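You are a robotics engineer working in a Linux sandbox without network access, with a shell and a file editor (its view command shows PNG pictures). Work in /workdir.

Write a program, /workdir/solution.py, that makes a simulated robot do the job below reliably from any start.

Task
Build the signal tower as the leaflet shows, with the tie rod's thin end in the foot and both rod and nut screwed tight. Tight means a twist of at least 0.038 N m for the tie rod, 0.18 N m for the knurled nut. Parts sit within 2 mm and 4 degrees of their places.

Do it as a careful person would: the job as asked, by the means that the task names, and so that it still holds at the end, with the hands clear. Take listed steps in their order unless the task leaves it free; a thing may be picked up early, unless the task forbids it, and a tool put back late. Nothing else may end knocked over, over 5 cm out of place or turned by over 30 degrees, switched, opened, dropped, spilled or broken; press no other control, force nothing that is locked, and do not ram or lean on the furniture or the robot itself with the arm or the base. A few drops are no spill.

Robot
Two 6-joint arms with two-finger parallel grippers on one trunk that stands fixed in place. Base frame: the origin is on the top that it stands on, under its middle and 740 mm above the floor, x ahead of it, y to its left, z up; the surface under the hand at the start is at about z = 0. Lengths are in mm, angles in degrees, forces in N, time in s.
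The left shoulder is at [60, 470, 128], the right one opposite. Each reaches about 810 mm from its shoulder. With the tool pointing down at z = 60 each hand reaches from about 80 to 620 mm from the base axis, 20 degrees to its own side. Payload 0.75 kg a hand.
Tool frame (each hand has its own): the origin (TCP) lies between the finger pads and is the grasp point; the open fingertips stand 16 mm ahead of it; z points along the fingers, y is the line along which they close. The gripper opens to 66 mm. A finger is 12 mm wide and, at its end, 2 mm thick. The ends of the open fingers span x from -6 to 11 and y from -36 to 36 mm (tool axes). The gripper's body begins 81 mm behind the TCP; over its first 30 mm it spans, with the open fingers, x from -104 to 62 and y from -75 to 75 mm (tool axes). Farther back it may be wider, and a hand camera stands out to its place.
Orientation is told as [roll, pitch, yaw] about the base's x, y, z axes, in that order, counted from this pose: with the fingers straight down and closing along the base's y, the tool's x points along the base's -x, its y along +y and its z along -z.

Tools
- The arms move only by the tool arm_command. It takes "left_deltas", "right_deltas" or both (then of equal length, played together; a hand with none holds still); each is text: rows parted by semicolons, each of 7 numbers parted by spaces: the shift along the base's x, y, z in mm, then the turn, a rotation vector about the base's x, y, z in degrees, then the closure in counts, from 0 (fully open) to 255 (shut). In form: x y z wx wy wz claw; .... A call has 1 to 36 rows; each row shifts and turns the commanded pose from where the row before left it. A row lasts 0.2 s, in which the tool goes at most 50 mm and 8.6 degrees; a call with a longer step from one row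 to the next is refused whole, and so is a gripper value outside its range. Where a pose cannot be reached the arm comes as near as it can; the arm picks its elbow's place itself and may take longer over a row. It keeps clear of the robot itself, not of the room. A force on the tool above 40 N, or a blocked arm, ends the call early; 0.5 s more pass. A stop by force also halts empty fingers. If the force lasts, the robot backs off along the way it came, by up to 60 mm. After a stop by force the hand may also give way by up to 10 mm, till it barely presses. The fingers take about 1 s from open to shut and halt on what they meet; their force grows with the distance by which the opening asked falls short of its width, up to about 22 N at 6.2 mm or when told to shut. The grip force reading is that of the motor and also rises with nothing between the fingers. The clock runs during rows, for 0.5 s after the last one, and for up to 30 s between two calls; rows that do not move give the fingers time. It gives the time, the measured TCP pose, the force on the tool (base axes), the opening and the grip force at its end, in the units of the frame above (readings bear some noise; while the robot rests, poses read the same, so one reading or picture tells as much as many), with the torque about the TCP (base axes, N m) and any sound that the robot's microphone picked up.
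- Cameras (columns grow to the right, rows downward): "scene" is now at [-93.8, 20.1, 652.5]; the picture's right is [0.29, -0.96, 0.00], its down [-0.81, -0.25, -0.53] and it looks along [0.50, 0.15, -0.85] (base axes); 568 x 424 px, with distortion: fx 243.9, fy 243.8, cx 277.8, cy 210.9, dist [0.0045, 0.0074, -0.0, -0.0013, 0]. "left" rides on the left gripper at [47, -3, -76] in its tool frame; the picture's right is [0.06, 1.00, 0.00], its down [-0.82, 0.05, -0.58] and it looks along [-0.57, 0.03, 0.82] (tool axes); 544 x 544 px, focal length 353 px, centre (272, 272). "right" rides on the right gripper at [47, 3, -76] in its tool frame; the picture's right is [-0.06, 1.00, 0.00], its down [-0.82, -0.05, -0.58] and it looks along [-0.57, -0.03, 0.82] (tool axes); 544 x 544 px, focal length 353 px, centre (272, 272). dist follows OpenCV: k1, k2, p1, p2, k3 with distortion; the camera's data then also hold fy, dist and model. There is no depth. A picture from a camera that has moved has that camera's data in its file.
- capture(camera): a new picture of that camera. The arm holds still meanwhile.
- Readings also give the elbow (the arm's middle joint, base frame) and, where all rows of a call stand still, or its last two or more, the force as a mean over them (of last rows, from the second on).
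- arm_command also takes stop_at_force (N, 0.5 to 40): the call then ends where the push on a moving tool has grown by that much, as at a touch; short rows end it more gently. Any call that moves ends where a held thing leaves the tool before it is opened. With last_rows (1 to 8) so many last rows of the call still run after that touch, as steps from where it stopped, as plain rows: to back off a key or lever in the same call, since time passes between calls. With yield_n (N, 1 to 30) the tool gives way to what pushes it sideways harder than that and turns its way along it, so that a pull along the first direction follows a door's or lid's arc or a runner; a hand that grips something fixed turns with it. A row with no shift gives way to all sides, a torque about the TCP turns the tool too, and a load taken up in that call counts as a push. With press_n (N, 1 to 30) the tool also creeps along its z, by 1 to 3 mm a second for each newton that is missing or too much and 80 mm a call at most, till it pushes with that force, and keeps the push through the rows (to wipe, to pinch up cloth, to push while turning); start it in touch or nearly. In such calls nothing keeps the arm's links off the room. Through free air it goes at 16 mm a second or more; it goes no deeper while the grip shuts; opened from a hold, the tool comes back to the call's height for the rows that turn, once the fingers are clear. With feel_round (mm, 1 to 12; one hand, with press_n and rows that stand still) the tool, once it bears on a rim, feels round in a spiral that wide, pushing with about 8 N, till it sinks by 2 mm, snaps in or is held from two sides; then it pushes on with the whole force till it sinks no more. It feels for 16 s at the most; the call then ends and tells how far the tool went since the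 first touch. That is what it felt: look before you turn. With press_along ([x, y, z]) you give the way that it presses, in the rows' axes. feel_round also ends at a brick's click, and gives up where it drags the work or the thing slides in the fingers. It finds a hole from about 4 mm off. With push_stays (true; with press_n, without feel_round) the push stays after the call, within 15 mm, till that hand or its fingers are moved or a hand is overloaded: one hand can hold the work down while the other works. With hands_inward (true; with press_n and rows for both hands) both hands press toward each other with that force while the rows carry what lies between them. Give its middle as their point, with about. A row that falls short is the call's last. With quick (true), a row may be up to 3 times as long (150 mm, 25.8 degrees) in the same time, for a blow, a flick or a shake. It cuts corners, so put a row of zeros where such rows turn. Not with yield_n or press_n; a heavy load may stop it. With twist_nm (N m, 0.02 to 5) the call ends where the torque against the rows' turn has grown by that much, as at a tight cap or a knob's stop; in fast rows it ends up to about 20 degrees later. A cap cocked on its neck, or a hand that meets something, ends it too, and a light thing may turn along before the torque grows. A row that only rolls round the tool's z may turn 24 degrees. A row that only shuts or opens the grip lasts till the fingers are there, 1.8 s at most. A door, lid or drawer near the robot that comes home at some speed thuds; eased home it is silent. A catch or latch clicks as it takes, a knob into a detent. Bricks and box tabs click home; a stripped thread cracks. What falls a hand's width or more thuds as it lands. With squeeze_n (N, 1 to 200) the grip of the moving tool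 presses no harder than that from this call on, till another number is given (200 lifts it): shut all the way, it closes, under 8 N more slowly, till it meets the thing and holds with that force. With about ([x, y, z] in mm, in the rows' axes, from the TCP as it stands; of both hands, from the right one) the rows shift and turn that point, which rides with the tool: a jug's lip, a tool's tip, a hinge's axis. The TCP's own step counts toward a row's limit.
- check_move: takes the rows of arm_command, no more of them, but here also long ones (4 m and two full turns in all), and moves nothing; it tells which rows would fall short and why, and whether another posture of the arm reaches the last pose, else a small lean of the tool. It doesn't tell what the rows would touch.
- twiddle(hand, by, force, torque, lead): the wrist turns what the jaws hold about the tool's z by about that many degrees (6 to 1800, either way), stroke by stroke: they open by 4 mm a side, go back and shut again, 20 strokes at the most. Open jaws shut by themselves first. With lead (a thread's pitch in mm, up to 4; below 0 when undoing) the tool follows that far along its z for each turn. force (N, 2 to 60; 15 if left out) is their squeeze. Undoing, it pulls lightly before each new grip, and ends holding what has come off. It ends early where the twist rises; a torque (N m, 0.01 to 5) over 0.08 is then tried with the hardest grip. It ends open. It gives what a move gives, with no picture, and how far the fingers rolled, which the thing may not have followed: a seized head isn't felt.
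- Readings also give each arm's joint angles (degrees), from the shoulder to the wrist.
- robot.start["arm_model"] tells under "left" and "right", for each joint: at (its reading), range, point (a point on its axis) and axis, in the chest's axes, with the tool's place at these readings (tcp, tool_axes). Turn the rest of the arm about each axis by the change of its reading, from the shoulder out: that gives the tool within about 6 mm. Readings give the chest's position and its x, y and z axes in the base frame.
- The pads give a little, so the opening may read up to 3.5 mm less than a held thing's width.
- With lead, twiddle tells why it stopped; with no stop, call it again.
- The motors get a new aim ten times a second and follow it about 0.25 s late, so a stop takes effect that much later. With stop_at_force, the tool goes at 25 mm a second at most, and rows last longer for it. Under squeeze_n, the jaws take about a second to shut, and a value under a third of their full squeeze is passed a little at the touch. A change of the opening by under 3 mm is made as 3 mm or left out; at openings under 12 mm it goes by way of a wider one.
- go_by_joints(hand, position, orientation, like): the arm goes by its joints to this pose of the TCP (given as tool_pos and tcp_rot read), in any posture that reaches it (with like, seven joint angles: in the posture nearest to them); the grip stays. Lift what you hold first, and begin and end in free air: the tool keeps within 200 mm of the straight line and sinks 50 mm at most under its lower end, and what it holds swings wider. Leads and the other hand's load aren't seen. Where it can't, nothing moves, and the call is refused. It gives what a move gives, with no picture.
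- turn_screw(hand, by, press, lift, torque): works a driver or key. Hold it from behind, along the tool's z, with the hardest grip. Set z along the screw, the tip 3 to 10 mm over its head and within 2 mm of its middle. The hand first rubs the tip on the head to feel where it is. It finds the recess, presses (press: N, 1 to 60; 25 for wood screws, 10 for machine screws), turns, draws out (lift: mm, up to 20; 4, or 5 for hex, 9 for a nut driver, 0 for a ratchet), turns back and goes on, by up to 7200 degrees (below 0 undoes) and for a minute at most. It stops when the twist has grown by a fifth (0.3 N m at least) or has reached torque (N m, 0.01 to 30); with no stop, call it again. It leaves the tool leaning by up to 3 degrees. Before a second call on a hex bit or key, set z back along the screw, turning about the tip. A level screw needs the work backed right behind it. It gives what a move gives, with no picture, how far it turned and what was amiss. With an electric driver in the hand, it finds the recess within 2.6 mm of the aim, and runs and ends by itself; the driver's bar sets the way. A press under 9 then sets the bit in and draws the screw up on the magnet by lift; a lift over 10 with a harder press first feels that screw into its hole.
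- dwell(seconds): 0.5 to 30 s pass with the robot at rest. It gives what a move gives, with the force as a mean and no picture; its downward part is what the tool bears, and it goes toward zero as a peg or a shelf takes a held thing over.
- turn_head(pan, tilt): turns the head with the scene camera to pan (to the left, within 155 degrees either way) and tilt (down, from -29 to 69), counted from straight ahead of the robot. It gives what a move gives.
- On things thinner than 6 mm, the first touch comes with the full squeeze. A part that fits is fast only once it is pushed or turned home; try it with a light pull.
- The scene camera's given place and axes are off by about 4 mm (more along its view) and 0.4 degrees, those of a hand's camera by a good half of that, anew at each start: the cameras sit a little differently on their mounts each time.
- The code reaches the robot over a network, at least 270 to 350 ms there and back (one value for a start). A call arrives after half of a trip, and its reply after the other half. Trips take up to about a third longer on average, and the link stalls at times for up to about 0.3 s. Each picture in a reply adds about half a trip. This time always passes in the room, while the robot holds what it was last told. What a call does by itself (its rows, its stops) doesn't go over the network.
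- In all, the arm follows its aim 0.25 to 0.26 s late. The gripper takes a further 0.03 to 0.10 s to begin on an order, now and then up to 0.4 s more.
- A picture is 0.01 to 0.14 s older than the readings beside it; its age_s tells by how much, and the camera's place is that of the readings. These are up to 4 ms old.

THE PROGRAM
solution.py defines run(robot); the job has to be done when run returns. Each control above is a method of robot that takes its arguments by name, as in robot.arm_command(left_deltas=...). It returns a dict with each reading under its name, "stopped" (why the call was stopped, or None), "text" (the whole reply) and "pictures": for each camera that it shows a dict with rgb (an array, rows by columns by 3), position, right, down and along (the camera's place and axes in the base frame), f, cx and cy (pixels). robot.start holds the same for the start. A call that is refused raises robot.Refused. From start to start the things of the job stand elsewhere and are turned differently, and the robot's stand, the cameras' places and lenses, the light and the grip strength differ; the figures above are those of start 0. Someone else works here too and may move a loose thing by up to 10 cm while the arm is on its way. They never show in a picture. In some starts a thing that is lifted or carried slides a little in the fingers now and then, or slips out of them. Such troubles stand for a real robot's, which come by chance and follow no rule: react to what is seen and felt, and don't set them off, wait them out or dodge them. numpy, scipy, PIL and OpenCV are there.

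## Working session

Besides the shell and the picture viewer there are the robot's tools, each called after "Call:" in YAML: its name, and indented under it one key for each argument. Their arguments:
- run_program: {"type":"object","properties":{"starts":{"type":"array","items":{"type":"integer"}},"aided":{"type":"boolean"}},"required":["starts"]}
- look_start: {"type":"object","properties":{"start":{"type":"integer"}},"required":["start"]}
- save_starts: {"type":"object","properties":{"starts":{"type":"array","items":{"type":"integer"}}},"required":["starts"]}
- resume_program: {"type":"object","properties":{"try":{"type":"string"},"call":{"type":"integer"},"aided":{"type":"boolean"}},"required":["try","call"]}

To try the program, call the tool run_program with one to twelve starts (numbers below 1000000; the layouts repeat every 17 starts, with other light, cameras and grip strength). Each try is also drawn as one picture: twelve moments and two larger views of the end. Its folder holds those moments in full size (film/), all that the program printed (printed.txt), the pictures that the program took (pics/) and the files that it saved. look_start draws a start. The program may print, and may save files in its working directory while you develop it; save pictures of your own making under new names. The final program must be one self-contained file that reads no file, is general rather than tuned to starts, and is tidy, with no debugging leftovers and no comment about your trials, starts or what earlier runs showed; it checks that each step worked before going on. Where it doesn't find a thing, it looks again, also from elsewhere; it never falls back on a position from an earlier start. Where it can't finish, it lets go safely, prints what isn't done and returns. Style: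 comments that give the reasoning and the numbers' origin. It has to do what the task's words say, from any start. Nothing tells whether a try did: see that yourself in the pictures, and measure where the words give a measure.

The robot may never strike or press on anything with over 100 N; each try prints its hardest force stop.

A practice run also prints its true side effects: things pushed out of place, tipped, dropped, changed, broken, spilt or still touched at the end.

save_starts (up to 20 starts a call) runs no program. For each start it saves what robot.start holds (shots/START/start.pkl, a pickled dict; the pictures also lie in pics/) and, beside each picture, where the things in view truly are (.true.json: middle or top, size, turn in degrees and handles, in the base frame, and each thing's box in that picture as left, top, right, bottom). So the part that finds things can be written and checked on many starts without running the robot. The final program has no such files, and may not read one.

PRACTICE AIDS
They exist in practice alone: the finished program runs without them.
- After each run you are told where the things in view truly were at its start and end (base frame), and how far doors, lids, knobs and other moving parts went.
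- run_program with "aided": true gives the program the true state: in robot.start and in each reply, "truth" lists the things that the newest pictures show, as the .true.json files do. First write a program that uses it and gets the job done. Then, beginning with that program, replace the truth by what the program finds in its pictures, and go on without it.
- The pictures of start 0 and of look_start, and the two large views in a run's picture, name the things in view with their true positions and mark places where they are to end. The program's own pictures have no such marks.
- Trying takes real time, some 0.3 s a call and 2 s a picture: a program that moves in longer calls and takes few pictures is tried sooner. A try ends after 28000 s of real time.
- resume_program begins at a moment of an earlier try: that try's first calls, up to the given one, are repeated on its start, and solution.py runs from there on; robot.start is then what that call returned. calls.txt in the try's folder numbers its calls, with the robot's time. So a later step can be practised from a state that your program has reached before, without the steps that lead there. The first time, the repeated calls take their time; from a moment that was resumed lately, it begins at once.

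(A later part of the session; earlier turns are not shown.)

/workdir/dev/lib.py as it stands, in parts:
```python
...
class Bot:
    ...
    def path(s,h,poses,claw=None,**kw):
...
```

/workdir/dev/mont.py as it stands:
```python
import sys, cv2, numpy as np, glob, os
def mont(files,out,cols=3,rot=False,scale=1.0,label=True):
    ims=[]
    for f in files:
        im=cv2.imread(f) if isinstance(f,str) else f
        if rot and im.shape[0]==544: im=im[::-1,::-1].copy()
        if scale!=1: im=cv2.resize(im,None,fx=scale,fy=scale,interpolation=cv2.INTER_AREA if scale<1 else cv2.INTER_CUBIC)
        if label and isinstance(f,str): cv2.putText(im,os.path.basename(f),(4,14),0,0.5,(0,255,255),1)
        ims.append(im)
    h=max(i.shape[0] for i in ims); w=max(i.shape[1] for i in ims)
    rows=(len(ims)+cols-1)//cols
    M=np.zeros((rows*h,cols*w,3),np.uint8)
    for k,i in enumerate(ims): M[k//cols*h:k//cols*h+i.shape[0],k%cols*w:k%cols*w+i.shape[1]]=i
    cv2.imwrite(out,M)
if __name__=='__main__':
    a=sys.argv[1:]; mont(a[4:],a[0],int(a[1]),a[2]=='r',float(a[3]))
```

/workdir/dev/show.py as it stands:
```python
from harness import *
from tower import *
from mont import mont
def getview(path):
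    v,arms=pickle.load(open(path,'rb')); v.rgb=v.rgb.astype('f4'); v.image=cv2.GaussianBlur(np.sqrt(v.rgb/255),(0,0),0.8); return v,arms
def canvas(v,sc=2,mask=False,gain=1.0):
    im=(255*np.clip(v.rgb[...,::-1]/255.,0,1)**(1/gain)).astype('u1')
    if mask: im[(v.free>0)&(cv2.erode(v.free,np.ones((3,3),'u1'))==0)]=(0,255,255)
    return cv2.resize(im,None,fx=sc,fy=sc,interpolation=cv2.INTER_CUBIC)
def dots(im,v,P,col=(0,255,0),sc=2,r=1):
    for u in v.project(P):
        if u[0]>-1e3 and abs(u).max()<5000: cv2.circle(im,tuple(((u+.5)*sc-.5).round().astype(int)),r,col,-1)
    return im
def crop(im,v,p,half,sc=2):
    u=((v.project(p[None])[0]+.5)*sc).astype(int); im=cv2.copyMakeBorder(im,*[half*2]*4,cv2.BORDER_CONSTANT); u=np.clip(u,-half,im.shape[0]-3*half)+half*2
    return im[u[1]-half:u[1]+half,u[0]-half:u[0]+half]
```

```bash
cd /workdir; cat src/30_view.py src/35_kit.py
```

```text
# ---------------------------------------------------------------------------------- pictures

def colour_cast(picture):
    """A camera's tint, from the robot's own neutral black: it fills a tenth or more of any picture."""
    pixels = cv2.blur(picture["rgb"], (5, 5)).reshape(-1, 3).astype(float)
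    grey = pixels[np.argsort(pixels.sum(1))[len(pixels) // 50:len(pixels) // 8]].mean(0)
    return grey / grey.mean()


class View:
    """A picture, freed of its tint, with its camera's pose (columns: right, down, along)."""

    def __init__(self, picture, cast):
        self.rgb = (picture["rgb"] / cast).astype(np.float32)
        self.focal = np.array([picture["f"], picture.get("fy", picture["f"])])
        self.centre = np.array([picture["cx"], picture["cy"]]) - 0.5
        if "dist" in picture:
            K = np.array([[self.focal[0], 0, self.centre[0]], [0, self.focal[1], self.centre[1]], [0, 0, 1]])
            self.rgb = cv2.undistort(self.rgb, K, np.array(picture["dist"], float))
        u, _, vt = np.linalg.svd(np.array([picture[k] for k in ("right", "down", "along")], float).T)
        self.pose = shift(np.array(picture["position"], float))
        self.pose[:3, :3] = u @ vt
        # The root evens out the contrast of edges in light and dark places.
        self.image = cv2.GaussianBlur(np.sqrt(self.rgb / 255), (0, 0), 0.8)
        self.free = np.ones(self.rgb.shape[:2], np.uint8)

    def project(self, points, pose=None):
        """Pixels of the points; those behind the camera land far outside the picture."""
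        c = apply(inv(self.pose if pose is None else pose), points)
        return np.where(c[..., 2:] > 15, c[..., :2] / np.maximum(c[..., 2:], 15) * self.focal + self.centre, -1e4)

    def on_plane(self, pixels, height):
        rays = np.c_[(pixels - self.centre) / self.focal, np.ones(len(pixels))] @ self.pose[:3, :3].T
        eye = origin(self.pose)
        return eye + rays * ((height - eye[2]) / np.minimum(rays[:, 2], -1e-3))[:, None]

    def index(self, pixels):
        height, width = self.free.shape
        i = np.clip(np.round(pixels), 0, [width - 1, height - 1]).astype(int)
        return i[..., 1], i[..., 0]

    def sees(self, pixels):
        inside = ((pixels > 4) & (pixels < np.array(self.free.shape[::-1]) - 5)).all(-1)
        return inside & (self.free[self.index(pixels)] > 0)

    def hide(self, points):
        """Leave out what lies behind the convex hull of the points."""
        pixels = self.project(points)
        pixels = pixels[pixels[:, 0] > -1e4]
        if len(pixels) > 2:
            cv2.fillConvexPoly(self.free, cv2.convexHull(np.round(pixels).astype(np.int32)), 0)

    def warmth(self):
        """Red against blue: low on the board's blue mat, higher on all that borders it."""
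        rgb = cv2.GaussianBlur(self.rgb, (0, 0), 1.5)
        return (rgb[..., 0] - rgb[..., 2]) / (rgb[..., 0] + rgb[..., 2] + 30)

    def edge_maps(self):
        """For each of eight directions, how clear an edge across it lies at or next to each pixel (0 to 1)."""
        gx, gy = (cv2.Sobel(self.image, -1, *order, scale=1 / 8) for order in ((1, 0), (0, 1)))
        xx, xy, yy = (cv2.GaussianBlur((a * b).sum(2), (0, 0), 0.6) for a, b in ((gx, gx), (gx, gy), (gy, gy)))
        maps = []
        for c, s, _ in circle(16)[:8].tolist():
            across = c * c * xx + 2 * c * s * xy + s * s * yy
            ahead, behind = (cv2.warpAffine(across, np.array([[1, 0, k * c], [0, 1, k * s]]), across.shape[::-1]) for k in (-1, 1))
            # Only the ridge counts, and only within 27 degrees of the direction.
            ridge = np.sqrt(np.maximum(across - 4 * (xx + yy - across), 0)) * (across >= np.maximum(ahead, behind))
            clear = np.clip((ridge - 0.006) / 0.014, 0, 1)
            maps.append(cv2.GaussianBlur(cv2.dilate(clear, np.ones((3, 3))), (0, 0), 0.7))
        return np.array(maps)

    def slide(self, points, tangents, reach):
        """The shift, up to reach pixels, at which most of the points lie on edges of their direction,
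        and that share of them."""
        pixels = self.project(points)
        ahead = self.project(points + 0.1 * tangents) - pixels
        directions = np.round(np.arctan2(-ahead[:, 0], ahead[:, 1]) * 8 / np.pi).astype(int) % 8
        seen = self.sees(pixels)
        votes = np.zeros((2 * reach + 1, 2 * reach + 1), np.float32)
        for k, (u, v) in zip(directions[seen].tolist(), (np.round(pixels[seen]).astype(int) - reach).tolist()):
            window = self.edge_maps[k, max(v, 0):v + 2 * reach + 1, max(u, 0):u + 2 * reach + 1]
            votes[max(-v, 0):, max(-u, 0):][:window.shape[0], :window.shape[1]] += window
        return np.array(np.unravel_index(votes.argmax(), votes.shape))[::-1] - reach, votes.max() / (seen.sum() + 10)

    def snap(self, points, tangents, reach, kind="edge"):
        """Look across each point, up to reach pixels off, for any "edge", a thin bright "line", or
        the blue mat on the tangent's left with "wood" or something "dark" on its right.

        Returns which points are in sight, which found one, and their pixels and normals.
        """
        pixels = self.project(points)
        ahead = unit(self.project(points + 0.1 * tangents) - pixels)
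        normals = ahead[:, ::-1] * [1, -1]
        t = np.arange(-reach - 2, reach + 2.01, 0.5)
        samples = pixels[:, None] + t[:, None] * normals[:, None]
        profile = sum(cv2.remap(self.image, (samples + k * ahead[:, None]).astype(np.float32), None, cv2.INTER_CUBIC,
                                borderMode=cv2.BORDER_REPLICATE) for k in (-1, 0, 1)) / 3
        slope = profile[:, 5:-3] - profile[:, 3:-5]
        curve = strength = norm(slope)
        if kind == "line":
            light = profile.sum(2)
            curve = light[:, 4:-4]
            strength = (curve - np.maximum(light[:, :-8], light[:, 8:])) * 0.75
        elif kind != "edge":
            beside, mat = profile[:, :-8], profile[:, 8:]
            if kind == "wood":
                right_kind = (beside[..., 0] > beside[..., 1]) & (beside[..., 1] > beside[..., 2] + 0.01)
            else:
                right_kind = beside[..., 2] < 0.9 * mat[..., 2]
            strength = np.where(right_kind & (mat[..., 2] > mat[..., 0] + 0.02), strength * 0.6, 0)
        t = t[4:-4]
        peaks = np.zeros_like(curve)
        peaks[:, 1:-1] = np.where((curve[:, 1:-1] >= curve[:, :-2]) & (curve[:, 1:-1] > curve[:, 2:]), strength[:, 1:-1], 0)
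        # Of the clear peaks the nearest wins; 0.012 is about three times the pictures' grain.
        k = np.clip((np.clip(peaks, 0, 0.05) ** 0.7 * np.exp(-(t / reach) ** 2)).argmax(1), 1, len(t) - 2)
        rows = np.arange(len(k))
        a, b, c = curve[rows, k - 1], curve[rows, k], curve[rows, k + 1]
        off = t[k] + 0.5 * np.clip((a - c) / (2 * (a - 2 * b + c) - 1e-9), -1, 1)
        seen = self.sees(pixels)
        return seen, seen & (peaks[rows, k] > 0.012), pixels + normals * off[:, None], normals


def descend(distances, x, prior, scale, rounds=3):
    """Robust Gauss-Newton on pixel distances, with prior as the information about x = 0.

    Returns x, the distances left and the information that they hold.
    """
    for _ in range(rounds):
        r, J = jacobian(distances, x)
        weight = 1 / (1 + (r / scale) ** 2) ** 2
        H = J.T @ (J * weight[:, None])
        x = x - np.linalg.solve(H + prior, J.T @ (weight * r) + prior @ x)
    return x, distances(x), H


class Shape:
    """A turned part: its sections as (radius, height) corners, the circular edges that show well,
    and the cylinders (radius, from, to) whose outline shows. Heights count from its underside."""

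    def __init__(self, sections, rings, walls):
        self.sections = [np.array(section, float) for section in sections]
        self.rings, self.walls = rings, walls
        self.radius, self.height = np.vstack(self.sections).max(0)
        solid = np.zeros((int(self.height * 4) + 18, int(self.radius * 4) + 10), np.uint8)     # 0.25 mm cells
        for section in self.sections:
            cv2.fillPoly(solid, [np.round((section + [0, 2]) * 4).astype(np.int32)], 1)
        self.solid = cv2.erode(solid, np.ones((5, 5), np.uint8)) > 0

    @staticmethod
    def stack(parts):
        """One shape from several on a common axis, given as (shape, height of its underside)."""
        return Shape([section + [0, z] for shape, z in parts for section in shape.sections],
                     [(r, h + z) for shape, z in parts for r, h in shape.rings],
                     [(r, low + z, high + z) for shape, z in parts for r, low, high in shape.walls])

    def middle(self, pose):
        return origin(pose) + axis_of(pose) * self.height / 2

    def hull(self, pose, margin=0.0):
        return cylinder_hull(pose, self.radius + margin, -margin, self.height + margin)

    def edges(self, pose, view, spacing=4.0):
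        """Points about spacing pixels apart on the edges that the view can see, with their tangents."""
        eye = apply(inv(pose), origin(view.pose)[None])[0]
        step = spacing * norm(eye - Z * self.height / 2) / view.focal[0]
        points, tangents = [], []
        for r, z in self.rings:
            a = np.linspace(0, 2 * np.pi, int(np.clip(2 * np.pi * r / step, 10, 100)), endpoint=False)
            points.append(np.c_[r * np.cos(a), r * np.sin(a), z + 0 * a])
            tangents.append(np.c_[-np.sin(a), np.cos(a), 0 * a])
        out = np.hypot(eye[0], eye[1])
        for r, low, high in self.walls:
            if out > 1.3 * r:
                z = np.linspace(low, high, int(np.clip((high - low) * out / norm(eye) / step, 1, 60)) + 2)[1:-1]
                for a in np.arctan2(eye[1], eye[0]) + np.arccos(r / out) * np.array([-1, 1]):
                    points.append(np.c_[r * np.cos(a) + 0 * z, r * np.sin(a) + 0 * z, z])
                    tangents.append(np.tile(Z, (len(z), 1)))
        points, tangents = np.vstack(points), np.vstack(tangents)
        rays = points[:, None] + unit(eye - points)[:, None] * np.r_[1:8:0.7, 8:np.hypot(2 * self.radius, self.height):2.5][:, None]
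        r = np.minimum(np.hypot(rays[..., 0], rays[..., 1]) * 4 + 0.5, self.solid.shape[1] - 1).astype(int)
        z = np.clip((rays[..., 2] + 2) * 4 + 0.5, 0, self.solid.shape[0] - 1).astype(int)
        visible = ~self.solid[z, r].any(1)
        return apply(pose, points[visible]), tangents[visible] @ pose[:3, :3].T


def fit_shape(shape, pose, views, spread, reaches=(6, 3, 2)):
    """Move a shape until its edges lie on those in the views.

    spread tells how far off the pose may be: mm along its x, y and z, then degrees of lean.
    Returns the pose, the share of its visible edges that the pictures bear out, and the covariance.
    """
    pivot = pose @ shift(Z * shape.height / 2)
    prior = np.diag(np.r_[spread[:3], spread[3], spread[3]] ** -2.0)

    def moved(x):
        return pivot @ twist(np.r_[x, 0]) @ shift(-Z * shape.height / 2)

    x = np.zeros(5)
    for reach in reaches:
        matches, in_sight = [], 0
        for view in views:
            points, tangents = shape.edges(moved(x), view)
            if len(points):
                seen, found, pixels, normals = view.snap(points, tangents, reach)
                matches.append((view, apply(inv(moved(x)), points[found]), pixels[found], normals[found]))
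                in_sight += seen.sum()
        if sum(len(m[1]) for m in matches) < 12:
            return pose, 0.0, inv(prior)

        def distances(x):
            return np.concatenate([((v.project(apply(moved(x), p)) - at) * n).sum(1) for v, p, at, n in matches])

        x, r, H = descend(distances, x, prior, max(reach / 3, 0.6))
    return moved(x), (np.abs(r) < 0.8).sum() / in_sight, inv(H + prior)


def locate(shape, poses, view, reach, spread, tries=3):
    """Try a shape in each of the poses, slid level by up to reach mm, and fit the most promising.

    Returns what fit_shape does, for the best of them.
    """
    trials = []
    for pose in poses:
        middle = shape.middle(pose)
        scale = view.focal[0] / norm(middle - origin(view.pose))
        offset, share = view.slide(*shape.edges(pose, view, 5), int(reach * scale) + 1)
        trials.append((share, shift(view.on_plane(view.project(middle[None]) + offset, middle[2])[0] - middle) @ pose))
    trials.sort(key=lambda trial: -trial[0])
    return max((fit_shape(shape, pose, [view], spread, (3, 2, 2)) for _, pose in trials[:tries]), key=lambda fit: fit[1])


# ---------------------------------------------------------------------------------- the kit

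# All sizes of the kit are measured in hand-camera pictures taken from many sides.
BOARD_TOP = 9.0
BOARD_HALF = np.array([140.0, 320.0])           # the wood; its short side runs along the board's x
MAT_HALF = np.array([134.0, 314.05])            # the blue mat on it
LINE_HALF = np.array([128.85, 308.8])           # the thin white line on the mat

FOOT = Shape([[(0, 0), (57.8, 0), (57.8, 14.6), (14, 17.6), (14, 33.5), (25, 33.5), (25.1, 54), (22, 54), (21.1, 52.8),
               (21.1, 47.6), (4.2, 47.6), (3, 46.5), (3, 35), (0, 35)]],
             [(57.82, 2), (57.84, 14.6), (25.1, 54), (21.1, 52.8), (21.07, 47.6), (3, 46.5), (25, 33.5)], [(25.05, 34, 53)])
TIER = Shape([[(7, 0), (20, 0), (20.5, 6), (25, 6), (25, 33), (22, 33), (21, 32), (21, 27), (4.35, 27), (4.35, 3)]],
             [(25, 33), (20.96, 32), (16.85, 27.3), (7.3, 27.1), (4.35, 26.7), (25, 6.2), (20, 0)], [(25, 7, 32)])
BUZZER = Shape(TIER.sections, [(24.9, 33), (20.9, 32.1), (20.9, 27.2), (4.3, 26.75), (24.9, 6.2), (20, 0)], [(24.9, 7, 32)])
COVER = Shape([[(7, 0), (20, 0), (20.5, 5.7), (25, 5.7), (25.1, 15), (21, 19), (4.35, 19), (4.35, 3)]],
              [(21, 19), (25.1, 15), (25, 5.7), (4.1, 19), (20, 0)], [(25.05, 6, 15)])
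NUT = Shape([[(4.5, 0), (8.5, 0), (8.5, 5), (12.6, 5), (12.6, 16), (3.85, 16), (3.85, 1)]],
            [(12.6, 16), (3.85, 16.2), (12.55, 5.2), (8.5, 0)], [(12.6, 6, 15)])
ROD = Shape([[(0, 0), (1.7, 0), (2.85, 1.3), (2.85, 9), (4, 9), (4, 186.7), (3.8, 203.2), (3.1, 204), (0, 204)]],
            [(2.85, 1.3), (4, 9), (3.9, 186.7), (3.75, 203.2)], [(4, 10, 186), (2.85, 2, 8), (3.8, 188, 202)])

# The leaflet's order, and where each part's underside ends up above the foot's: the rod's shoulder
# comes down on the floor of the foot's recess, and each tier adds 27 mm.
SHAPES = {"rod": ROD, "buzzer": BUZZER, "white": TIER, "blue": TIER, "green": TIER, "orange": TIER, "red": TIER,
          "cover": COVER, "nut": NUT}
SEATS = dict(zip(SHAPES, [38.6, 48, 75, 102, 129, 156, 183, 210.3, 229.3]))
HOLE = 47.6                                     # height of the floor in which the foot's thread begins
ROD_TOP = SEATS["rod"] + ROD.height


def rectangle(half, height, step):
    """Points round a rectangle, and the outward normal at each."""
    points, normals = [], []
    for k in (0, 1):
        t = np.arange(-half[1 - k] + step, half[1 - k] - step / 2, step)
        for out in np.eye(3)[k] * np.array([[-1], [1]]):
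            points.append(out * half[k] + t[:, None] * np.eye(3)[1 - k] + Z * height)
            normals.append(np.tile(out, (len(t), 1)))
    return np.vstack(points), np.vstack(normals)


def foot_outline(foot, eye):
    """Points where the foot's base borders on the mat as seen from the eye, and normals that lead off the mat."""
    out = circle(60)
    facing = out @ (eye - origin(foot)) > FOOT.radius
    return origin(foot) + out * FOOT.radius + Z * np.where(facing, 2, 14.6)[:, None], -out


def border_score(view, warmth, poses, points, normals, width):
    """How well the mat ends at the points, for each of several camera poses."""
    on, off = (view.project(points + k * width * normals, poses) for k in (-1, 1))
    step = np.clip(warmth[view.index(off)] - warmth[view.index(on)], -0.12, 0.12) / 0.12
    return ((step - 0.3) * (view.sees(on) & view.sees(off))).sum(-1)


def find_board(view):
    """The poses of the board and of the foot on it in a scene picture, good to a few millimetres."""
    warmth = view.warmth()

    def search(pose, points, normals, spans, width):
        grid = np.meshgrid(*[np.arange(-span, span + 1e-6, step) for span, step in spans])
        poses = pose @ shift(np.stack([grid[0].ravel(), grid[1].ravel(), 0 * grid[0].ravel()], 1)) @ turn(2, grid[2].ravel())
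        scores = border_score(view, warmth, inv(poses) @ view.pose, points, normals, width)
        return poses[scores.argmax()], scores.max() / len(points)

    border = rectangle(MAT_HALF, BOARD_TOP, 25)
    board, _ = search(shift([280, 0, 0]), *border, [(200, 20), (240, 20), (24, 4)], 20)
    board, _ = search(board, *border, [(24, 4), (24, 4), (4, 1)], 10)
    board, board_score = search(board, *rectangle(MAT_HALF, BOARD_TOP, 8), [(4, 1), (4, 1), (1, 0.2)], 3)
    foot = board @ shift(Z * BOARD_TOP)
    for spans, width in (([(84, 6), (264, 6), (0, 1)], 12), ([(8, 1), (8, 1), (0, 1)], 5)):
        foot, foot_score = search(foot, *foot_outline(np.eye(4), origin(inv(foot) @ view.pose)), spans, width)
    return board, foot, min(board_score, foot_score)


def register(view, covariance, board, foot, rng):
    """Measure a hand camera's pose from the board's lines and, if given, the foot.

    view.pose and covariance tell what to expect. Returns the pose and its information matrix, or
    None where the picture shows too little of them.
    """
    expected, prior = view.pose, inv(covariance * 4)
    eye = origin(expected)

    def steep(points, normals):
        """Those points of the board that are seen from 30 degrees above it or more."""
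        points, normals = apply(board, points), normals @ board[:3, :3].T
        keep = unit(eye - points)[:, 2] > 0.5
        return points[keep], normals[keep]

    borders = {"wood": steep(*rectangle(MAT_HALF, BOARD_TOP - 0.2, 6))}
    if foot is not None:
        borders["dark"] = foot_outline(foot, eye)
    points, normals = (np.concatenate(part)[::2] for part in zip(*borders.values()))
    borders["line"] = steep(*rectangle(LINE_HALF, BOARD_TOP, 6))
    if view.sees(view.project(points)).sum() < 10:
        return None

    # Far off, the mat's colour leads the way: draw poses, keep the best and draw closer round them.
    x, spread = np.zeros(6), covariance * 2
    doubt = np.sqrt(np.trace(covariance[3:, 3:])) * 4.5 + np.sqrt(np.trace(covariance[:3, :3]))      # mm on the board
    warmth = view.warmth()
    for width in (w for w in (24, 16, 10, 6, 4, 3) if w < 1.5 * doubt):
        draws = rng.multivariate_normal(x, spread, 1000)
        scores = border_score(view, warmth, expected @ twist(draws), points, normals, width)
        best = draws[np.argsort(np.einsum("ni,ij,nj->n", draws, prior, draws) - scores)[:40]]
        x, spread = best.mean(0), 1.5 * np.cov(best.T) + 0.03 * spread

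    # The white line and the foot's rings have neighbours a few pixels off, so they come in last.
    trial = copy.copy(view)
    for reach in (14, 8, 5, 3, 2, 2):
        trial.pose = expected @ twist(x)
        matches = []
        for kind, (points, outward) in borders.items():
            if len(points) and kind != ("line" if reach > 3 else "dark"):
                seen, found, pixels, normals = trial.snap(points, np.cross(Z, outward), reach, kind)
                # A true stretch of edge lies about equally far off at neighbouring points.
                off = ((pixels - trial.project(points)) * normals).sum(1)
                alike = sum(np.roll(found, k) & (np.abs(np.roll(off, k) - off) < 0.5 + reach / 10) for k in (-2, -1, 1, 2))
                matches.append((points, seen, found & (alike >= 2), pixels, normals))
        if foot is not None and reach <= 3:
            points, tangents = FOOT.edges(foot, trial, 6)
            matches.append((points, *trial.snap(points, tangents, reach)))
        points, seen, found, pixels, normals = (np.concatenate(m) for m in zip(*matches))
        points, pixels, normals = points[found], pixels[found], normals[found]
        x, r, H = descend(lambda x: ((view.project(points, expected @ twist(x)) - pixels) * normals).sum(1),
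                          x, prior, max(reach / 2.5, 0.7))
    good = (np.abs(r) < 0.7).sum()
    if good < max(40, 0.45 * seen.sum(), 0.8 * found.sum()):
        return None
    return expected @ twist(x), H
```

```bash
cd /workdir/dev; cat harness.py x1.py j2.py e1.py e2.py; python j2.py runs/021_start0 0 24
```

```text
import pickle, sys, os, time, traceback, copy
sys.path.insert(0,'/workdir/dev')
import numpy as np
np.set_printoptions(precision=2,suppress=True,linewidth=200)
class Proxy:
    def __init__(s,robot):
        s._r=robot; s.start=robot.start; s.Refused=robot.Refused; s.n=0; s.log=[('start',{},s._slim(robot.start))]
    def _slim(s,r):
        r=dict(r)
        if r.get('pictures'): r['pictures']={k:{a:b for a,b in v.items() if a!='rgb'} for k,v in r['pictures'].items()}
        return r
    def __getattr__(s,name):
        if name.startswith('__'): raise AttributeError(name)
        def f(**kw):
            r=getattr(s._r,name)(**kw); s.n+=1; s.log.append((name,kw,s._slim(r))); return r
        return f
    def save(s): pickle.dump(s.log,open('log.pkl','wb'))
def truth(robot):
    t=robot.start['truth']; t=t['things'] if isinstance(t,dict) else t
    return {x['name']:x for x in t}
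def checkpoint(w,name):
    r=w.robot; w.robot=None
    try: pickle.dump(w,open(f'state_{name}.pkl','wb'))
    finally: w.robot=r
    print('CHECKPOINT',name,'call',r.n,'t',w.reply['time_s'])
def restore(path,robot):
    w=pickle.load(open(path,'rb')); w.robot=robot; return w
def keep(w,view,name):
    v=copy.copy(view); v.image=None; v.rgb=np.clip(v.rgb.round(),0,255).astype('u1'); pickle.dump((v,[copy.deepcopy(a) for a in w.arms]),open(f'view_{name}.pkl','wb'))
def reshape(w):
    import tower as t
    for n,(sh,P) in list(getattr(w,'parts',{}).items()):
        w.parts[n]=(t.ROD if 'rod' in n else t.NUT if 'nut' in n else t.COVER if 'cover' in n else t.BUZZER if 'buzz' in n else t.TIER,P)
    for a,(sh,I) in list(w.loads.items()):
        w.loads[a]=({204:t.ROD,16:t.NUT,19:t.COVER}.get(int(sh.height),t.TIER if len(sh.rings)==7 else t.BUZZER),I)
    return w
def say(w,arm,tag=''):
    from tower import origin
    r=w.reply; print(f"[{w.robot.n} t={r['time_s']}] {tag}",'tcp',origin(arm.tool()),'cmd-read',origin(arm.command)-np.array(r[arm.name+'_tool_pos']),'F',r[arm.name+'_wrist_force'],'M',r[arm.name+'_moment'],'gap',arm.gap,r['stopped'] or '')
def extra(r):
    return ' | '.join(l for l in r['text'].split('\n') if not any(l.startswith(k) for k in ('left_','right_','chest','head','time_s')))[:600]
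from e9 import *
def tower_shape(done): return Shape.stack([(FOOT,0)]+[(SHAPES[n],SEATS[n]) for n in done])
def set_tower(w,W,done):
    w.tower=W; w.room.things.pop('tie rod',None)
    w.room.things['foot base']=(W,58,0,18); w.room.things['foot']=(W,26,0,max([54]+[SEATS[n]+SHAPES[n].height for n in done[1:]])); w.room.things['rod']=(W,4,0,ROD_TOP)
def held(w,arm,v):
    sh,I=w.loads[arm]; u=copy.copy(v); u.free=np.ones_like(v.free); Tt=arm.tool(v.q)
    Q,sc,cov=locate(sh,Tt@turn(1,np.arange(-10,11,5.))@I,u,5,[2,2,2,2]); print('   held',untwist(inv(Tt@I)@Q),round(sc,2),np.sqrt(np.diag(cov))); w.loads[arm]=(sh,inv(Tt)@Q)
def thread(w,arm,name,done,release=True):
    sh,I=w.loads[arm]; W=w.tower
    def poses(W,I,az,h,off=0):
        # part frame spun so that x points to the hand's back
        back=-apply(inv(I),Z[None])[0]+origin(inv(I)); I=I@turn(2,np.degrees(np.arctan2(back[1],back[0])))
        return W@turn(2,az)@shift(np.array([-off,0,h]))@inv(I)
    off=sh.radius+18; end=SEATS[name] if name!='nut' else ROD_TOP-2
    Ts=np.stack([poses(W,I,AZ,ROD_TOP+10,off)]+[poses(W,I,AZ,h) for h in np.linspace(ROD_TOP+10,end,6)]+[poses(W,I,AZ,end,-50)],1)
    qs=arm.joints(Ts); c=comfort(qs).min(1); ok=c>3; cl=np.full(len(AZ),-99.); ld=w.loads.pop(arm)
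    cl[ok]=w.clearance(arm,qs[ok].reshape(-1,6),66 if name!='nut' else 42,('foot',)).reshape(ok.sum(),-1).min(1); w.loads[arm]=ld
    sc=np.where(cl>3,np.minimum(c,30)+np.minimum(cl,15)-np.nan_to_num(np.abs(qs[:,0]-arm.q).max(1))/20,-1e9); k=sc.argmax(); az=AZ[k]; print(name,'az',az,'comfort',c[k],'clear',cl[k],qs[k,1])
    w.travel(arm,qs[k,0]); v=w.look(arm); keep(w,v,name+'_over'); held(w,arm,v); I=w.loads[arm][1]; v.hide(sh.hull(arm.tool(v.q)@I,1))
    W2,s,cov=fit_shape(tower_shape(done),W,[v],[3,3,1,.3]); print('   tower',origin(W2),'top',apply(W2,Z[None]*ROD_TOP)[0],axis_of(W2)*57.3,round(s,2),np.sqrt(np.diag(cov)),bool(v.registered)); W=W2
    def err(h): return untwist(inv(W@shift(Z*h))@along(origin(arm.tool()@I),axis_of(arm.tool()@I)))[:5]
    w.straight(arm,poses(W,I,az,ROD_TOP+10),15); w.straight(arm,poses(W,I,az,ROD_TOP+3),5); print('   above',err(ROD_TOP)); n=w.robot.n
    w.settle(arm,origin(I),apply(W,Z[None]*(ROD_TOP+3))[0],1.2 if name!='nut' else .8); print('   settled',err(ROD_TOP),w.robot.n-n)
    if name=='nut':
        for h in (-2,-5,-8):
            s=w.straight(arm,poses(W,I,az,ROD_TOP+h),3); print('   in',h,err(ROD_TOP),w.reply[arm.name+'_wrist_force'],s)
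    else:
        s=w.straight(arm,poses(W,I,az,ROD_TOP-12),5,stop_at_force=15); print('   in',err(ROD_TOP-12),w.reply[arm.name+'_wrist_force'],s)
        s=w.straight(arm,poses(W,I,az,end+8),10); print('   low',err(end+8),w.reply[arm.name+'_wrist_force'],s)
        s=w.straight(arm,poses(W,I,az,end-2),4); print('   seat',err(end),w.reply[arm.name+'_wrist_force'],s)
    v=w.look(arm); keep(w,v,name+'_seat'); held(w,arm,v)
    w.grip(arm,66 if name!='nut' else 42); del w.loads[arm]; print('   open',err(end))
    w.straight(arm,shift((W@turn(2,az))[:3,0]*50+Z*5)@arm.tool()); done.append(name); v=w.look(arm); keep(w,v,name+'_after')
    W2,s,cov=fit_shape(tower_shape(done[:-1] if name=='nut' else done),W,[v],[3,3,1,.3]); print('   after',origin(W2),axis_of(W2)*57.3,round(s,2),w.reply['time_s']); set_tower(w,shift(origin(W2)*[1,1,0]+Z*9),done)
LONG={'buzzer':'buzzer','cover':'tower cover','nut':'knurled nut',**{c:c+' lamp tier' for c in ('white','blue','green','orange','red')}}
def run(robot):
    robot=Proxy(robot)
    try:
        w=reshape(restore('/workdir/runs/019_start0/state_g.pkl',robot)); L,R=w.arms; w.read(robot.start); L.command_known=False; R.command_known=True
        W=w.foot; w.foot=None; done=['rod']; w.grip(L,40); w.straight(L,L.tool()@shift(X*50)); set_tower(w,W,done); w.park(L)
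        for name in list(SHAPES)[1:]:
            P=w.parts[LONG[name]][1]; arm=L if P[1,3]>0 else R
            w.park(w.other(arm)); w.grip(arm,66 if name!='nut' else 42)
            pick(w,arm,LONG[name],*{'cover':(40,12,10),'nut':(40,12.5,10)}.get(name,(47,22,0)))
            if name=='nut': checkpoint(w,'h')
            thread(w,arm,name,done)
        checkpoint(w,'i')
    finally: robot.save()
from show import *
log=pickle.load(open(sys.argv[1]+'/log.pkl','rb')); a,b=int(sys.argv[2]),int(sys.argv[3])
for i,(n,kw,r) in list(enumerate(log))[a:b]:
    if n=='capture': print(i,'capture',kw['camera']); continue
    side='left' if 'left_deltas' in kw or kw.get('hand')=='left' else 'right'
    print(i,n,side,len(kw.get(side+'_deltas','').split(';')),r['time_s'],r[side+'_tool_pos'],r[side+'_joint angles'],r[side+'_wrist_force'],r[side+'_finger_gap'],r['stopped'] or '')
from harness import *
from tower import *
def setup(robot):
    w=Workplace(robot)
    w.room.board,foot,s=find_board(View(robot.start['pictures']['scene'],w.casts['scene']))
    for a in w.arms: w.command_joints(a,a.q)
    for a in w.arms: w.park(a)
    w.read(robot.turn_head(pan=0,tilt=62))
    w.room.board,foot,s=find_board(w.capture('scene')); print('board',untwist(w.room.board),origin(foot))
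    w.views=[]
    for a in w.arms:
        B=origin(w.room.board); views=[]
        for k,(t,d,sl) in enumerate([([B[0]+60,a.side*300,0],300,20),([130,a.side*300,0],300,20),([130,a.side*130,0],300,20),([B[0]+70,B[1]+a.side*120,0],300,20),
                       (origin(foot),240,35),(origin(foot),200,40),(origin(foot),260,40)]):
            qs=w.viewpoints(a,np.array(t,float),d,sl)[:40]
            gain=[np.linalg.slogdet(a.expect_camera(q)[1])[1]-np.abs(q-a.q).max()/25 for q in qs]
            w.travel(a,qs[np.argmax(gain)]); v=w.look(a); views.append(v); keep(w,v,f'{a.name}{k}')
            print(a.name,k,a.q.round(0),bool(v.registered),np.sqrt(np.diag(a.expect_camera(a.q)[1]))[[0,3]],w.reply['time_s'])
            if k==4 and w.foot is None:
                for u in views: u.pose=a.camera(u.q,a.errors)
                w.foot,sc,cov=fit_shape(FOOT,foot,views[2:],[8,8,.05,.02],(9,6,3,2)); print('foot',origin(w.foot),sc,apply(inv(w.room.board),origin(w.foot)[None]))
        w.views+=[(a,v) for v in views]
        print(a.errors); w.park(a)
    for a,v in w.views: v.pose=a.camera(v.q,a.errors)
    w.room.things['foot base']=(w.foot,58,0,18); w.room.things['foot']=(w.foot,26,0,54)
    return w
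SH_={'tier':TIER,'buzzer':BUZZER,'cover':COVER,'nut':NUT}
def from_truth(w,T):
    W=w.room.board@inv(shift([T['tie rod']['centre'][0]-106,T['tie rod']['centre'][1]+178,0])); w.parts={}
    for n,t in T.items():
        sh=[s for k,s in SH_.items() if k in n]
        if n=='tie rod': sh=[ROD]; P=W@along(np.array(t['centre'])+[0,102,0],-Y)
        elif sh: P=W@shift([*t['centre'][:2],t['foot_top_z'][0]])
        else: continue
        w.parts[n]=(sh[0],P); w.room.put(n,sh[0],P)
def run(robot):
    robot=Proxy(robot)
    try:
        w=setup(robot); from_truth(w,truth(robot)); checkpoint(w,'a')
    finally: robot.save()
from e1 import *
AZ=np.arange(0,360,5.)
def best(w,arm,Ts,ignore,gap=None,need=4,load=None):
    qs=arm.joints(Ts); c=comfort(qs).min(1); ok=c>2; cl=np.full(len(Ts),-99.)
    if ok.any(): cl[ok]=w.clearance(arm,qs[ok].reshape(-1,6),gap,ignore,load).reshape(ok.sum(),-1).min(1)
    sc=np.where(ok&(cl>need),np.minimum(c,25)+2*np.minimum(cl,15)-np.nan_to_num(np.abs(qs[:,0]-arm.q).max(1))/15,-1e9)
    k=sc.argmax(); assert sc[k]>-1e8,(c.max(),cl.max()); return k
def pick(w,arm,name,lean,h,depth=0,need=2):
    sh,P=w.parts[name]; G=tool_pose(Z*h,AZ,lean)@shift(-Z*depth)
    k=best(w,arm,np.stack([shift(Z*z)@P@G for z in (60,30,0)],1),(name,),66,need); G=G[k]
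    w.travel(arm,arm.joints(shift(Z*60)@P@G)); v=w.look(arm); keep(w,v,name[:3]+'_pre')
    P,sc,cov=fit_shape(sh,P,[v],[3,3,.5,.5]); w.parts[name]=(sh,P); print(name,origin(P),sc,bool(v.registered),arm.q)
    T=P@G; w.straight(arm,shift(Z*25)@T); pass
    w.straight(arm,T,10); n=w.robot.n
    print(' settle',w.settle(arm,np.zeros(3),origin(T),1.5),w.robot.n-n)
    w.grip(arm,0); print(' gap',arm.gap,w.reply[arm.name+'_gripper_force'])
    I=inv(arm.tool())@P; w.loads[arm]=(sh,I); del w.room.things[name]
    w.straight(arm,shift(Z*70)@arm.tool()); v=w.look(arm); keep(w,v,name[:3]+'_held')
    Tt=arm.tool(v.q); v.free[:]=1; Q,sc,cov=locate(sh,Tt@turn(1,np.arange(-10,11,5.))@I,v,5,[2,2,2,2]); print(' held',untwist(inv(Tt@I)@Q),sc,np.sqrt(np.diag(cov)),arm.gap)
    w.loads[arm]=(sh,inv(Tt)@Q); return G
def put(w,arm,name):
    sh,I=w.loads[arm]; P=w.parts[name][1]; Ts=P@turn(2,AZ)@inv(I)
    k=best(w,arm,np.stack([shift(Z*z)@Ts for z in (60,30,3)],1),('floor',),66,1); T=Ts[k]
    w.travel(arm,arm.joints(shift(Z*60)@T)); w.straight(arm,shift(Z*8)@T); w.straight(arm,T,3); w.grip(arm,66); del w.loads[arm]
    w.straight(arm,shift(Z*70)@T); w.room.put(name,sh,P)
def display(w,arm,name,tag,side=Y):
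    sh,I=w.loads[arm]; o=w.other(arm); P=along(np.array([230,-20,210.]),-side)
    Ts=P@turn(2,AZ)@inv(I); k=best(w,arm,Ts[:,None],('arm',),None,20); w.travel(arm,arm.joints(Ts[k]))
    for j,d in enumerate((unit(np.array([-.1,1,.25])),unit(np.array([-.8,1,.7])))):
        P=arm.tool()@I; w.travel(o,w.viewpoints(o,origin(P),170,6,d)[0]); v=w.look(o); v.P=arm.tool()@I; keep(w,v,f'{tag}{j}')
    w.park(o)
def run(robot):
    robot=Proxy(robot)
    try:
        w=setup(robot); from_truth(w,truth(robot)); checkpoint(w,'a'); R=w.arms[1]
        for name,lean,h,depth in (('blue lamp tier',47,22,0),('buzzer',47,22,0),('tower cover',30,11,10),('knurled nut',0,11,10)):
            pick(w,R,name,lean,h,depth); display(w,R,name,name[:3]+'_under'); put(w,R,name)
        checkpoint(w,'b')
    finally: robot.save()Traceback (most recent call last):
  File "/workdir/dev/j2.py", line 2, in <module>
    log=pickle.load(open(sys.argv[1]+'/log.pkl','rb')); a,b=int(sys.argv[2]),int(sys.argv[3])
                    ~~~~^^^^^^^^^^^^^^^^^^^^^^^^^^^^^
FileNotFoundError: [Errno 2] No such file or directory: 'runs/021_start0/log.pkl'
```

```bash
cd /workdir/dev; python j2.py /workdir/runs/021_start0 0 40; cat /workdir/runs/021_start0/printed.txt | head -60
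```

```text
0 start right 1 395.8 [355.2, -444.3, 241.4] [5.2, -25.4, 0.0, 114.7, -0.4, 69.9, -59.5] [0.5, 0.3, 0.2] 30.0 
1 arm_command left 1 397.3 [218.0, 31.1, 230.8] [69.2, 24.3, 0.0, 55.4, 2.3, 102.2, 90.6] [1.2, -1.5, 1.4] 39.9 
2 arm_command left 4 399.0 [174.1, 12.6, 237.8] [75.0, 25.4, 0.0, 52.3, 2.3, 103.5, 96.9] [-2.4, 7.0, -4.2] 39.9 
3 go_by_joints left 1 400.1 [173.7, 13.3, 238.6] [75.0, 25.4, 0.0, 52.1, 2.3, 103.9, 96.9] [-1.2, 5.5, -3.3] 39.9 
4 arm_command left 15 404.1 [109.2, 338.8, 597.2] [48.1, -46.9, 0.0, 71.1, 15.0, 81.9, 99.5] [0.3, 0.6, 4.2] 39.9 
5 arm_command left 36 411.1 [121.5, 735.3, 397.3] [139.3, -82.2, 0.0, 100.0, 84.7, 125.9, 12.3] [-0.4, -0.3, 2.7] 39.9 
6 arm_command left 7 412.2 [129.9, 724.9, 391.9] [142.6, -82.5, 0.0, 101.4, 82.3, 126.0, 10.3] [0.8, 0.2, 2.4] 39.9 
7 arm_command left 22 415.4 [-53.0, 993.6, 501.7] [99.6, -66.3, 0.0, 15.2, 90.2, 85.3, 105.5] [-0.4, -1.0, -3.4] 39.9 
8 arm_command right 1 416.8 [355.3, -444.5, 241.5] [5.2, -25.4, 0.0, 114.7, -0.5, 69.9, -59.5] [-0.1, -0.4, -0.6] 66.1 
9 arm_command right 13 420.3 [200.1, -173.2, 98.1] [82.1, 23.5, 0.0, 97.3, -30.0, 100.6, -29.2] [-1.0, -4.5, 0.1] 66.1 
10 capture right
11 arm_command right 3 422.3 [201.7, -172.3, 63.6] [82.0, 27.0, 0.0, 99.1, -29.7, 95.5, -27.1] [-0.2, 0.4, 1.0] 66.1 
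12 arm_command right 4 424.1 [201.9, -175.5, 36.2] [81.7, 29.8, 0.0, 100.5, -29.4, 91.9, -25.5] [0.2, 0.6, 1.5] 66.1 
13 arm_command right 2 425.4 [202.0, -175.9, 37.1] [81.6, 29.5, 0.0, 100.7, -29.3, 91.7, -25.5] [0.5, 5.3, -1.8] 66.1 
14 arm_command right 1 427.4 [202.0, -176.1, 37.1] [81.6, 29.4, 0.0, 100.8, -29.3, 91.7, -25.5] [1.2, 2.1, -0.2] 47.1 
15 arm_command right 5 429.2 [201.6, -175.0, 106.8] [81.8, 22.1, 0.0, 97.5, -30.0, 100.9, -29.8] [0.6, 0.0, -3.4] 47.1 
16 capture right
17 arm_command right 16 434.0 [93.4, -172.1, 468.6] [121.6, -27.4, 0.0, 95.9, -68.2, 85.5, -95.2] [0.1, 0.4, -3.3] 47.1 
18 arm_command right 10 436.9 [256.1, 48.2, 287.9] [82.5, 18.7, 0.0, 67.1, -43.6, 66.9, -121.8] [-1.6, -6.1, -3.3] 47.1 
19 capture right
20 arm_command right 5 439.6 [218.3, 28.8, 291.4] [87.2, 13.0, 0.0, 75.3, -46.5, 67.3, -115.7] [1.1, 6.9, 1.4] 47.1 
21 arm_command right 3 441.1 [219.1, 28.1, 284.9] [87.1, 12.7, 0.0, 76.9, -46.9, 66.3, -114.5] [0.0, 6.2, 1.7] 47.1 
22 arm_command right 2 442.3 [218.6, 27.7, 285.0] [87.2, 12.7, 0.0, 77.0, -46.9, 66.4, -114.5] [0.8, 5.1, 1.0] 47.1 
23 arm_command right 5 444.6 [216.4, 29.0, 270.8] [87.4, 12.8, 0.0, 79.6, -47.9, 64.3, -112.4] [0.6, 1.8, 1.9] 47.1 
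24 arm_command right 19 449.2 [212.4, 33.9, 92.9] [87.4, 23.0, 0.0, 99.9, -65.6, 45.3, -82.5] [-2.6, -1.3, 2.7] 47.1 
25 arm_command right 4 450.9 [212.1, 33.9, 88.9] [87.4, 23.3, 0.0, 100.3, -66.6, 44.9, -81.5] [-6.6, -6.8, 10.3] 47.1 
26 capture right
27 arm_command right 1 452.8 [215.0, 33.5, 83.3] [86.8, 23.7, 0.0, 100.6, -66.7, 43.8, -81.5] [0.4, 0.7, 1.1] 66.1 
28 arm_command right 4 454.5 [173.1, 9.8, 88.0] [92.7, 19.5, 0.0, 106.9, -67.6, 47.2, -75.8] [0.0, 5.1, -2.0] 66.1 
29 capture right
30 arm_command right 9 458.0 [44.3, -204.4, 193.7] [110.2, -15.5, 0.0, 116.2, -22.7, 85.1, -61.2] [-0.3, 3.9, 0.7] 66.1 
31 arm_command right 17 462.2 [352.1, -443.2, 235.2] [5.6, -25.4, 0.0, 115.7, -0.6, 69.8, -75.2] [-0.9, 0.6, -2.1] 66.1 
32 arm_command left 1 463.7 [-54.7, 992.9, 503.1] [99.4, -65.4, 0.0, 13.5, 89.8, 85.1, 106.8] [-0.2, 0.9, -1.4] 66.1 
33 arm_command left 36 465.0 [-55.2, 991.2, 505.2] [99.4, -65.3, 0.0, 13.7, 89.8, 85.1, 106.7] [0.6, 1.3, -0.2] 66.1 
34 arm_command left 17 469.1 [3.7, 627.0, 449.7] [169.2, -81.0, 0.0, 149.9, 118.3, 69.6, -29.2] [1.3, 0.7, 1.3] 66.1 
35 arm_command left 36 470.2 [1.4, 626.6, 448.5] [171.9, -80.7, 0.0, 150.0, 117.6, 67.3, -30.3] [1.2, 0.6, -0.1] 66.1 
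36 arm_command left 19 471.2 [1.1, 626.0, 447.6] [174.0, -80.7, 0.0, 150.3, 117.8, 65.8, -32.2] [-0.6, -0.3, 1.5] 66.1 
37 capture left
38 arm_command left 36 472.8 [0.7, 625.5, 447.6] [174.7, -80.7, 0.0, 150.4, 117.7, 65.1, -32.4] [-0.4, 0.5, 0.6] 66.1 
39 arm_command left 36 473.9 [1.8, 625.7, 447.4] [174.6, -80.9, 0.0, 150.4, 117.6, 65.1, -32.3] [-0.6, -0.2, 2.0] 66.1 
buzzer [ 188.06 -180.7     9.24] 0.8787878787878788 True [ 82.11  23.54  97.34 -29.96 100.55 -29.14]
 settle [-0.02  0.92  0.68] 1
 gap 47.1 22.0
 held [-1.63  1.49 -0.74  0.19 -0.23  0.  ] 0.7138461538461538 [0.06 0.07 0.09 0.4  0.41] 47.1
buzzer az 210.0 comfort 34.528725884679005 clear 9.80336535062057 [  86.94   13.1    74.64  -45.33   68.21 -116.89]
   held [-0.24  0.31 -0.13  0.82  0.64  0.  ] 0.84 [0.06 0.07 0.09 0.35 0.37]
   tower [209.55  21.38   9.11] top [210.88  20.77 251.7 ] [ 0.32 -0.14 57.3 ] 0.67 [0.19 0.13 0.75 0.06 0.06] True
   above [ 1.21 -0.05  3.29  0.12 -0.19]
   settled [ 0.71 -0.48  3.37  0.06 -0.22] 1
   in [-1.09  0.43  1.12  0.06 -0.33] [0.6, 1.8, 1.9] None
   low [-0.19  1.42 -1.02  0.19 -0.29] [-2.6, -1.3, 2.7] None
   seat [-0.24  1.32  3.02  0.19 -0.44] [-6.6, -6.8, 10.3] None
   held [-0.02  0.13  0.13  0.5   0.06  0.  ] 0.73 [0.06 0.07 0.09 0.41 0.39]
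   open [ 2.57  0.91 -2.3   0.15  0.04]
   after [210.61  21.38   8.77] [-0.13 -0.15 57.3 ] 0.43 454.5
white lamp tier [383.22 143.27   9.  ] 0.0 False [   8.15  -77.94  150.36  125.36   91.92 -116.06]
Traceback (most recent call last):
  File "/workdir/dev/x1.py", line 45, in run
    pick(w,arm,LONG[name],*{'cover':(40,12,10),'nut':(40,12.5,10)}.get(name,(47,22,0)))
    ~~~~^^^^^^^^^^^^^^^^^^^^^^^^^^^^^^^^^^^^^^^^^^^^^^^^^^^^^^^^^^^^^^^^^^^^^^^^^^^^^^^
  File "/workdir/dev/e2.py", line 15, in pick
    print(' settle',w.settle(arm,np.zeros(3),origin(T),1.5),w.robot.n-n)
                    ~~~~~~~~^^^^^^^^^^^^^^^^^^^^^^^^^^^^^^^
  File "/workdir/dev/tower.py", line 883, in settle
    self.follow(arm, np.array([arm.q, arm.q + min(options, key=lambda o: o[0])[1]]), 10)
    ~~~~~~~~~~~^^^^^^^^^^^^^^^^^^^^^^^^^^^^^^^^^^^^^^^^^^^^^^^^^^^^^^^^^^^^^^^^^^^^^^^^^
  File "/workdir/dev/tower.py", line 840, in follow
    return self.send(arm, [*lead_in[1:], *poses[1:]], **options)
           ~~~~~~~~~^^^^^^^^^^^^^^^^^^^^^^^^^^^^^^^^^^^^^^^^^^^^
  File "/workdir/dev/tower.py", line 807, in send
    reply = self.read(self.robot.arm_command(**{arm.name + "_deltas": ";".join(rows)}, **options))
                      ~~~~~~~~~~~~~~~~~~~~~~^^^^^^^^^^^^^^^^^^^^^^^^^^^^^^^^^^^^^^^^^^^^^^^^^^^^^
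  File "/workdir/dev/harness.py", line 15, in f
    r=getattr(s._r,name)(**kw); s.n+=1; s.log.append((name,kw,s._slim(r))); return r
Refused: row 18 steps farther than a row can; nothing moved
```

```bash
cd /workdir; ls runs/021_start0 runs/021_start0/pics | head -60; cat runs/020_start0/printed.txt | head -40; cat dev/s9.py dev/show.py
```

```text
runs/021_start0:
calls.txt
film
film.png
log.pkl
pics
printed.txt
solution.py
view_buz_held.pkl
view_buz_pre.pkl
view_buzzer_after.pkl
view_buzzer_over.pkl
view_buzzer_seat.pkl
view_whi_pre.pkl

runs/021_start0/pics:
236_right.json
236_right.png
242_right.json
242_right.png
245_right.json
245_right.png
253_right.json
253_right.png
256_right.json
256_right.png
265_left.json
265_left.png
buzzer [ 188.14 -180.82    9.06] 0.8996138996138996 True [ 81.8   23.39  97.58 -29.93 100.09 -29.44]
 above [ 2.09  1.64 24.68]
 down [ 0.12  0.63 -1.48] [ 0.02 -0.2   0.27]
 settle [-0.12 -0.63  1.48] 0
 gap 47.5 21.5
 held [ 1.93  0.18  0.46  0.08 -4.    0.  ] 0.17427385892116182 [0.13 0.2  0.27 0.88 0.71] 47.5
buzzer az 210.0 comfort 34.35658765317217 clear 10.272144027105952 [  86.83   12.88   74.76  -43.99   68.85 -122.09]
   held [-0.33 -0.31  0.67 -0.28  0.05 -0.  ] 0.23 [0.11 0.16 0.19 0.75 0.65]
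   tower [209.81  21.41   9.21] top [210.27  21.05 251.81] [ 0.11 -0.08 57.3 ] 0.75 [0.17 0.12 0.73 0.05 0.06] True
   above [ 1.98 -1.99  2.57 -0.22 -0.16]
   settled [ 0.22 -0.34  2.01  0.05 -0.3 ] 1
   in [-0.42  2.63  1.59  0.65 -0.35] [-0.5, 2.0, 2.4] None
   low [-0.03  2.75  3.18  0.82 -0.32] [-0.7, 2.4, 1.5] None
   seat [-0.25  3.09  2.22  0.72 -0.34] [-2.1, 0.3, 5.4] None
   held [ 0.87  0.86  0.44  0.53 -3.27 -0.  ] 0.32 [0.09 0.15 0.14 0.67 0.55]
   open [ 0.97  0.94 -2.09  0.15 -0.31]
   after [210.15  21.13   8.93] [-0.04  0.07 57.3 ] 0.73 441.5
white lamp tier [383.22 143.25   9.22] 0.7955390334572491 False [-61.63  21.7   99.54  52.51  66.37  71.74]
 above [ 0.19  0.08 25.94]
 down [-0.43 -0.06 -0.88] [-0.04  0.06 -0.22]
 settle [0.43 0.06 0.88] 0
 gap 47.5 21.6
 held [ 1.71  0.75 -1.47  1.7  -4.77 -0.  ] 0.5750798722044729 [0.18 0.13 0.16 0.8  0.87] 47.5
white az 170.0 comfort 38.92621727942378 clear 6.045378318184788 [-85.3   12.85  71.88  39.01  87.07 105.19]
   held [-2.68 -1.03  1.62 -2.26  5.16  0.  ] 0.75 [0.08 0.06 0.1  0.41 0.39]
   tower [209.78  21.24   9.18] top [210.56  21.55 251.78] [ 0.18  0.07 57.3 ] 0.88 [0.24 0.12 0.89 0.07 0.07] True
   above [ 0.23  0.21  4.93 -0.28 -0.26]
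   settled [ 0.01 -0.24  3.19 -0.13 -0.19] 1
   in [ 0.28 -0.87 -0.17  0.11 -0.05] [-1.4, -1.3, 0.6] None
   low [-0.59 -1.71  2.37  0.11 -0.08] [-0.1, -1.0, 1.7] None
   seat [ 0.58 -1.03  0.11 -0.6  -0.19] [-1.6, -1.4, 4.7] None
   held [-0.16 -0.01  0.04 -0.08  0.42 -0.  ] 0.63 [0.1  0.06 0.09 0.39 0.45]
   open [ 2.4   0.05 -1.62 -0.44 -0.12]
   after [209.88  20.78   9.31] [ 0.32  0.38 57.3 ] 0.74 487.9
Traceback (most recent call last):
  File "/workdir/dev/x1.py", line 44, in run
from show import *
run=sys.argv[1]; ims=[]
for n in sys.argv[2:]:
    v,arms=getview(f'{run}/view_{n}.pkl'); ims.append(canvas(v,1,False,1.6))
mont(ims,'/tmp/m.png',3)
from harness import *
from tower import *
from mont import mont
def getview(path):
    v,arms=pickle.load(open(path,'rb')); v.rgb=v.rgb.astype('f4'); v.image=cv2.GaussianBlur(np.sqrt(v.rgb/255),(0,0),0.8); return v,arms
def canvas(v,sc=2,mask=False,gain=1.0):
    im=(255*np.clip(v.rgb[...,::-1]/255.,0,1)**(1/gain)).astype('u1')
    if mask: im[(v.free>0)&(cv2.erode(v.free,np.ones((3,3),'u1'))==0)]=(0,255,255)
    return cv2.resize(im,None,fx=sc,fy=sc,interpolation=cv2.INTER_CUBIC)
def dots(im,v,P,col=(0,255,0),sc=2,r=1):
    for u in v.project(P):
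        if u[0]>-1e3 and abs(u).max()<5000: cv2.circle(im,tuple(((u+.5)*sc-.5).round().astype(int)),r,col,-1)
    return im
def crop(im,v,p,half,sc=2):
    u=((v.project(p[None])[0]+.5)*sc).astype(int); im=cv2.copyMakeBorder(im,*[half*2]*4,cv2.BORDER_CONSTANT); u=np.clip(u,-half,im.shape[0]-3*half)+half*2
    return im[u[1]-half:u[1]+half,u[0]-half:u[0]+half]
```

```bash
cd /workdir/dev; cat > /tmp/a.py <<'E'
import sys; sys.path.insert(0,'/workdir/dev')
from show import *
ims=[]
for run,n in (('020','buzzer_after'),('021','buzzer_after'),('020','buzzer_seat'),('021','buzzer_seat')):
    v,arms=getview(f'/workdir/runs/{run}_start0/view_{n}.pkl'); im=canvas(v,3,False,2.0); ims.append(crop(im,v,np.array([210,21,70.]),330,3))
mont(ims,'/tmp/m.png',2)
E
python /tmp/a.py
```

```text
(no output)
```

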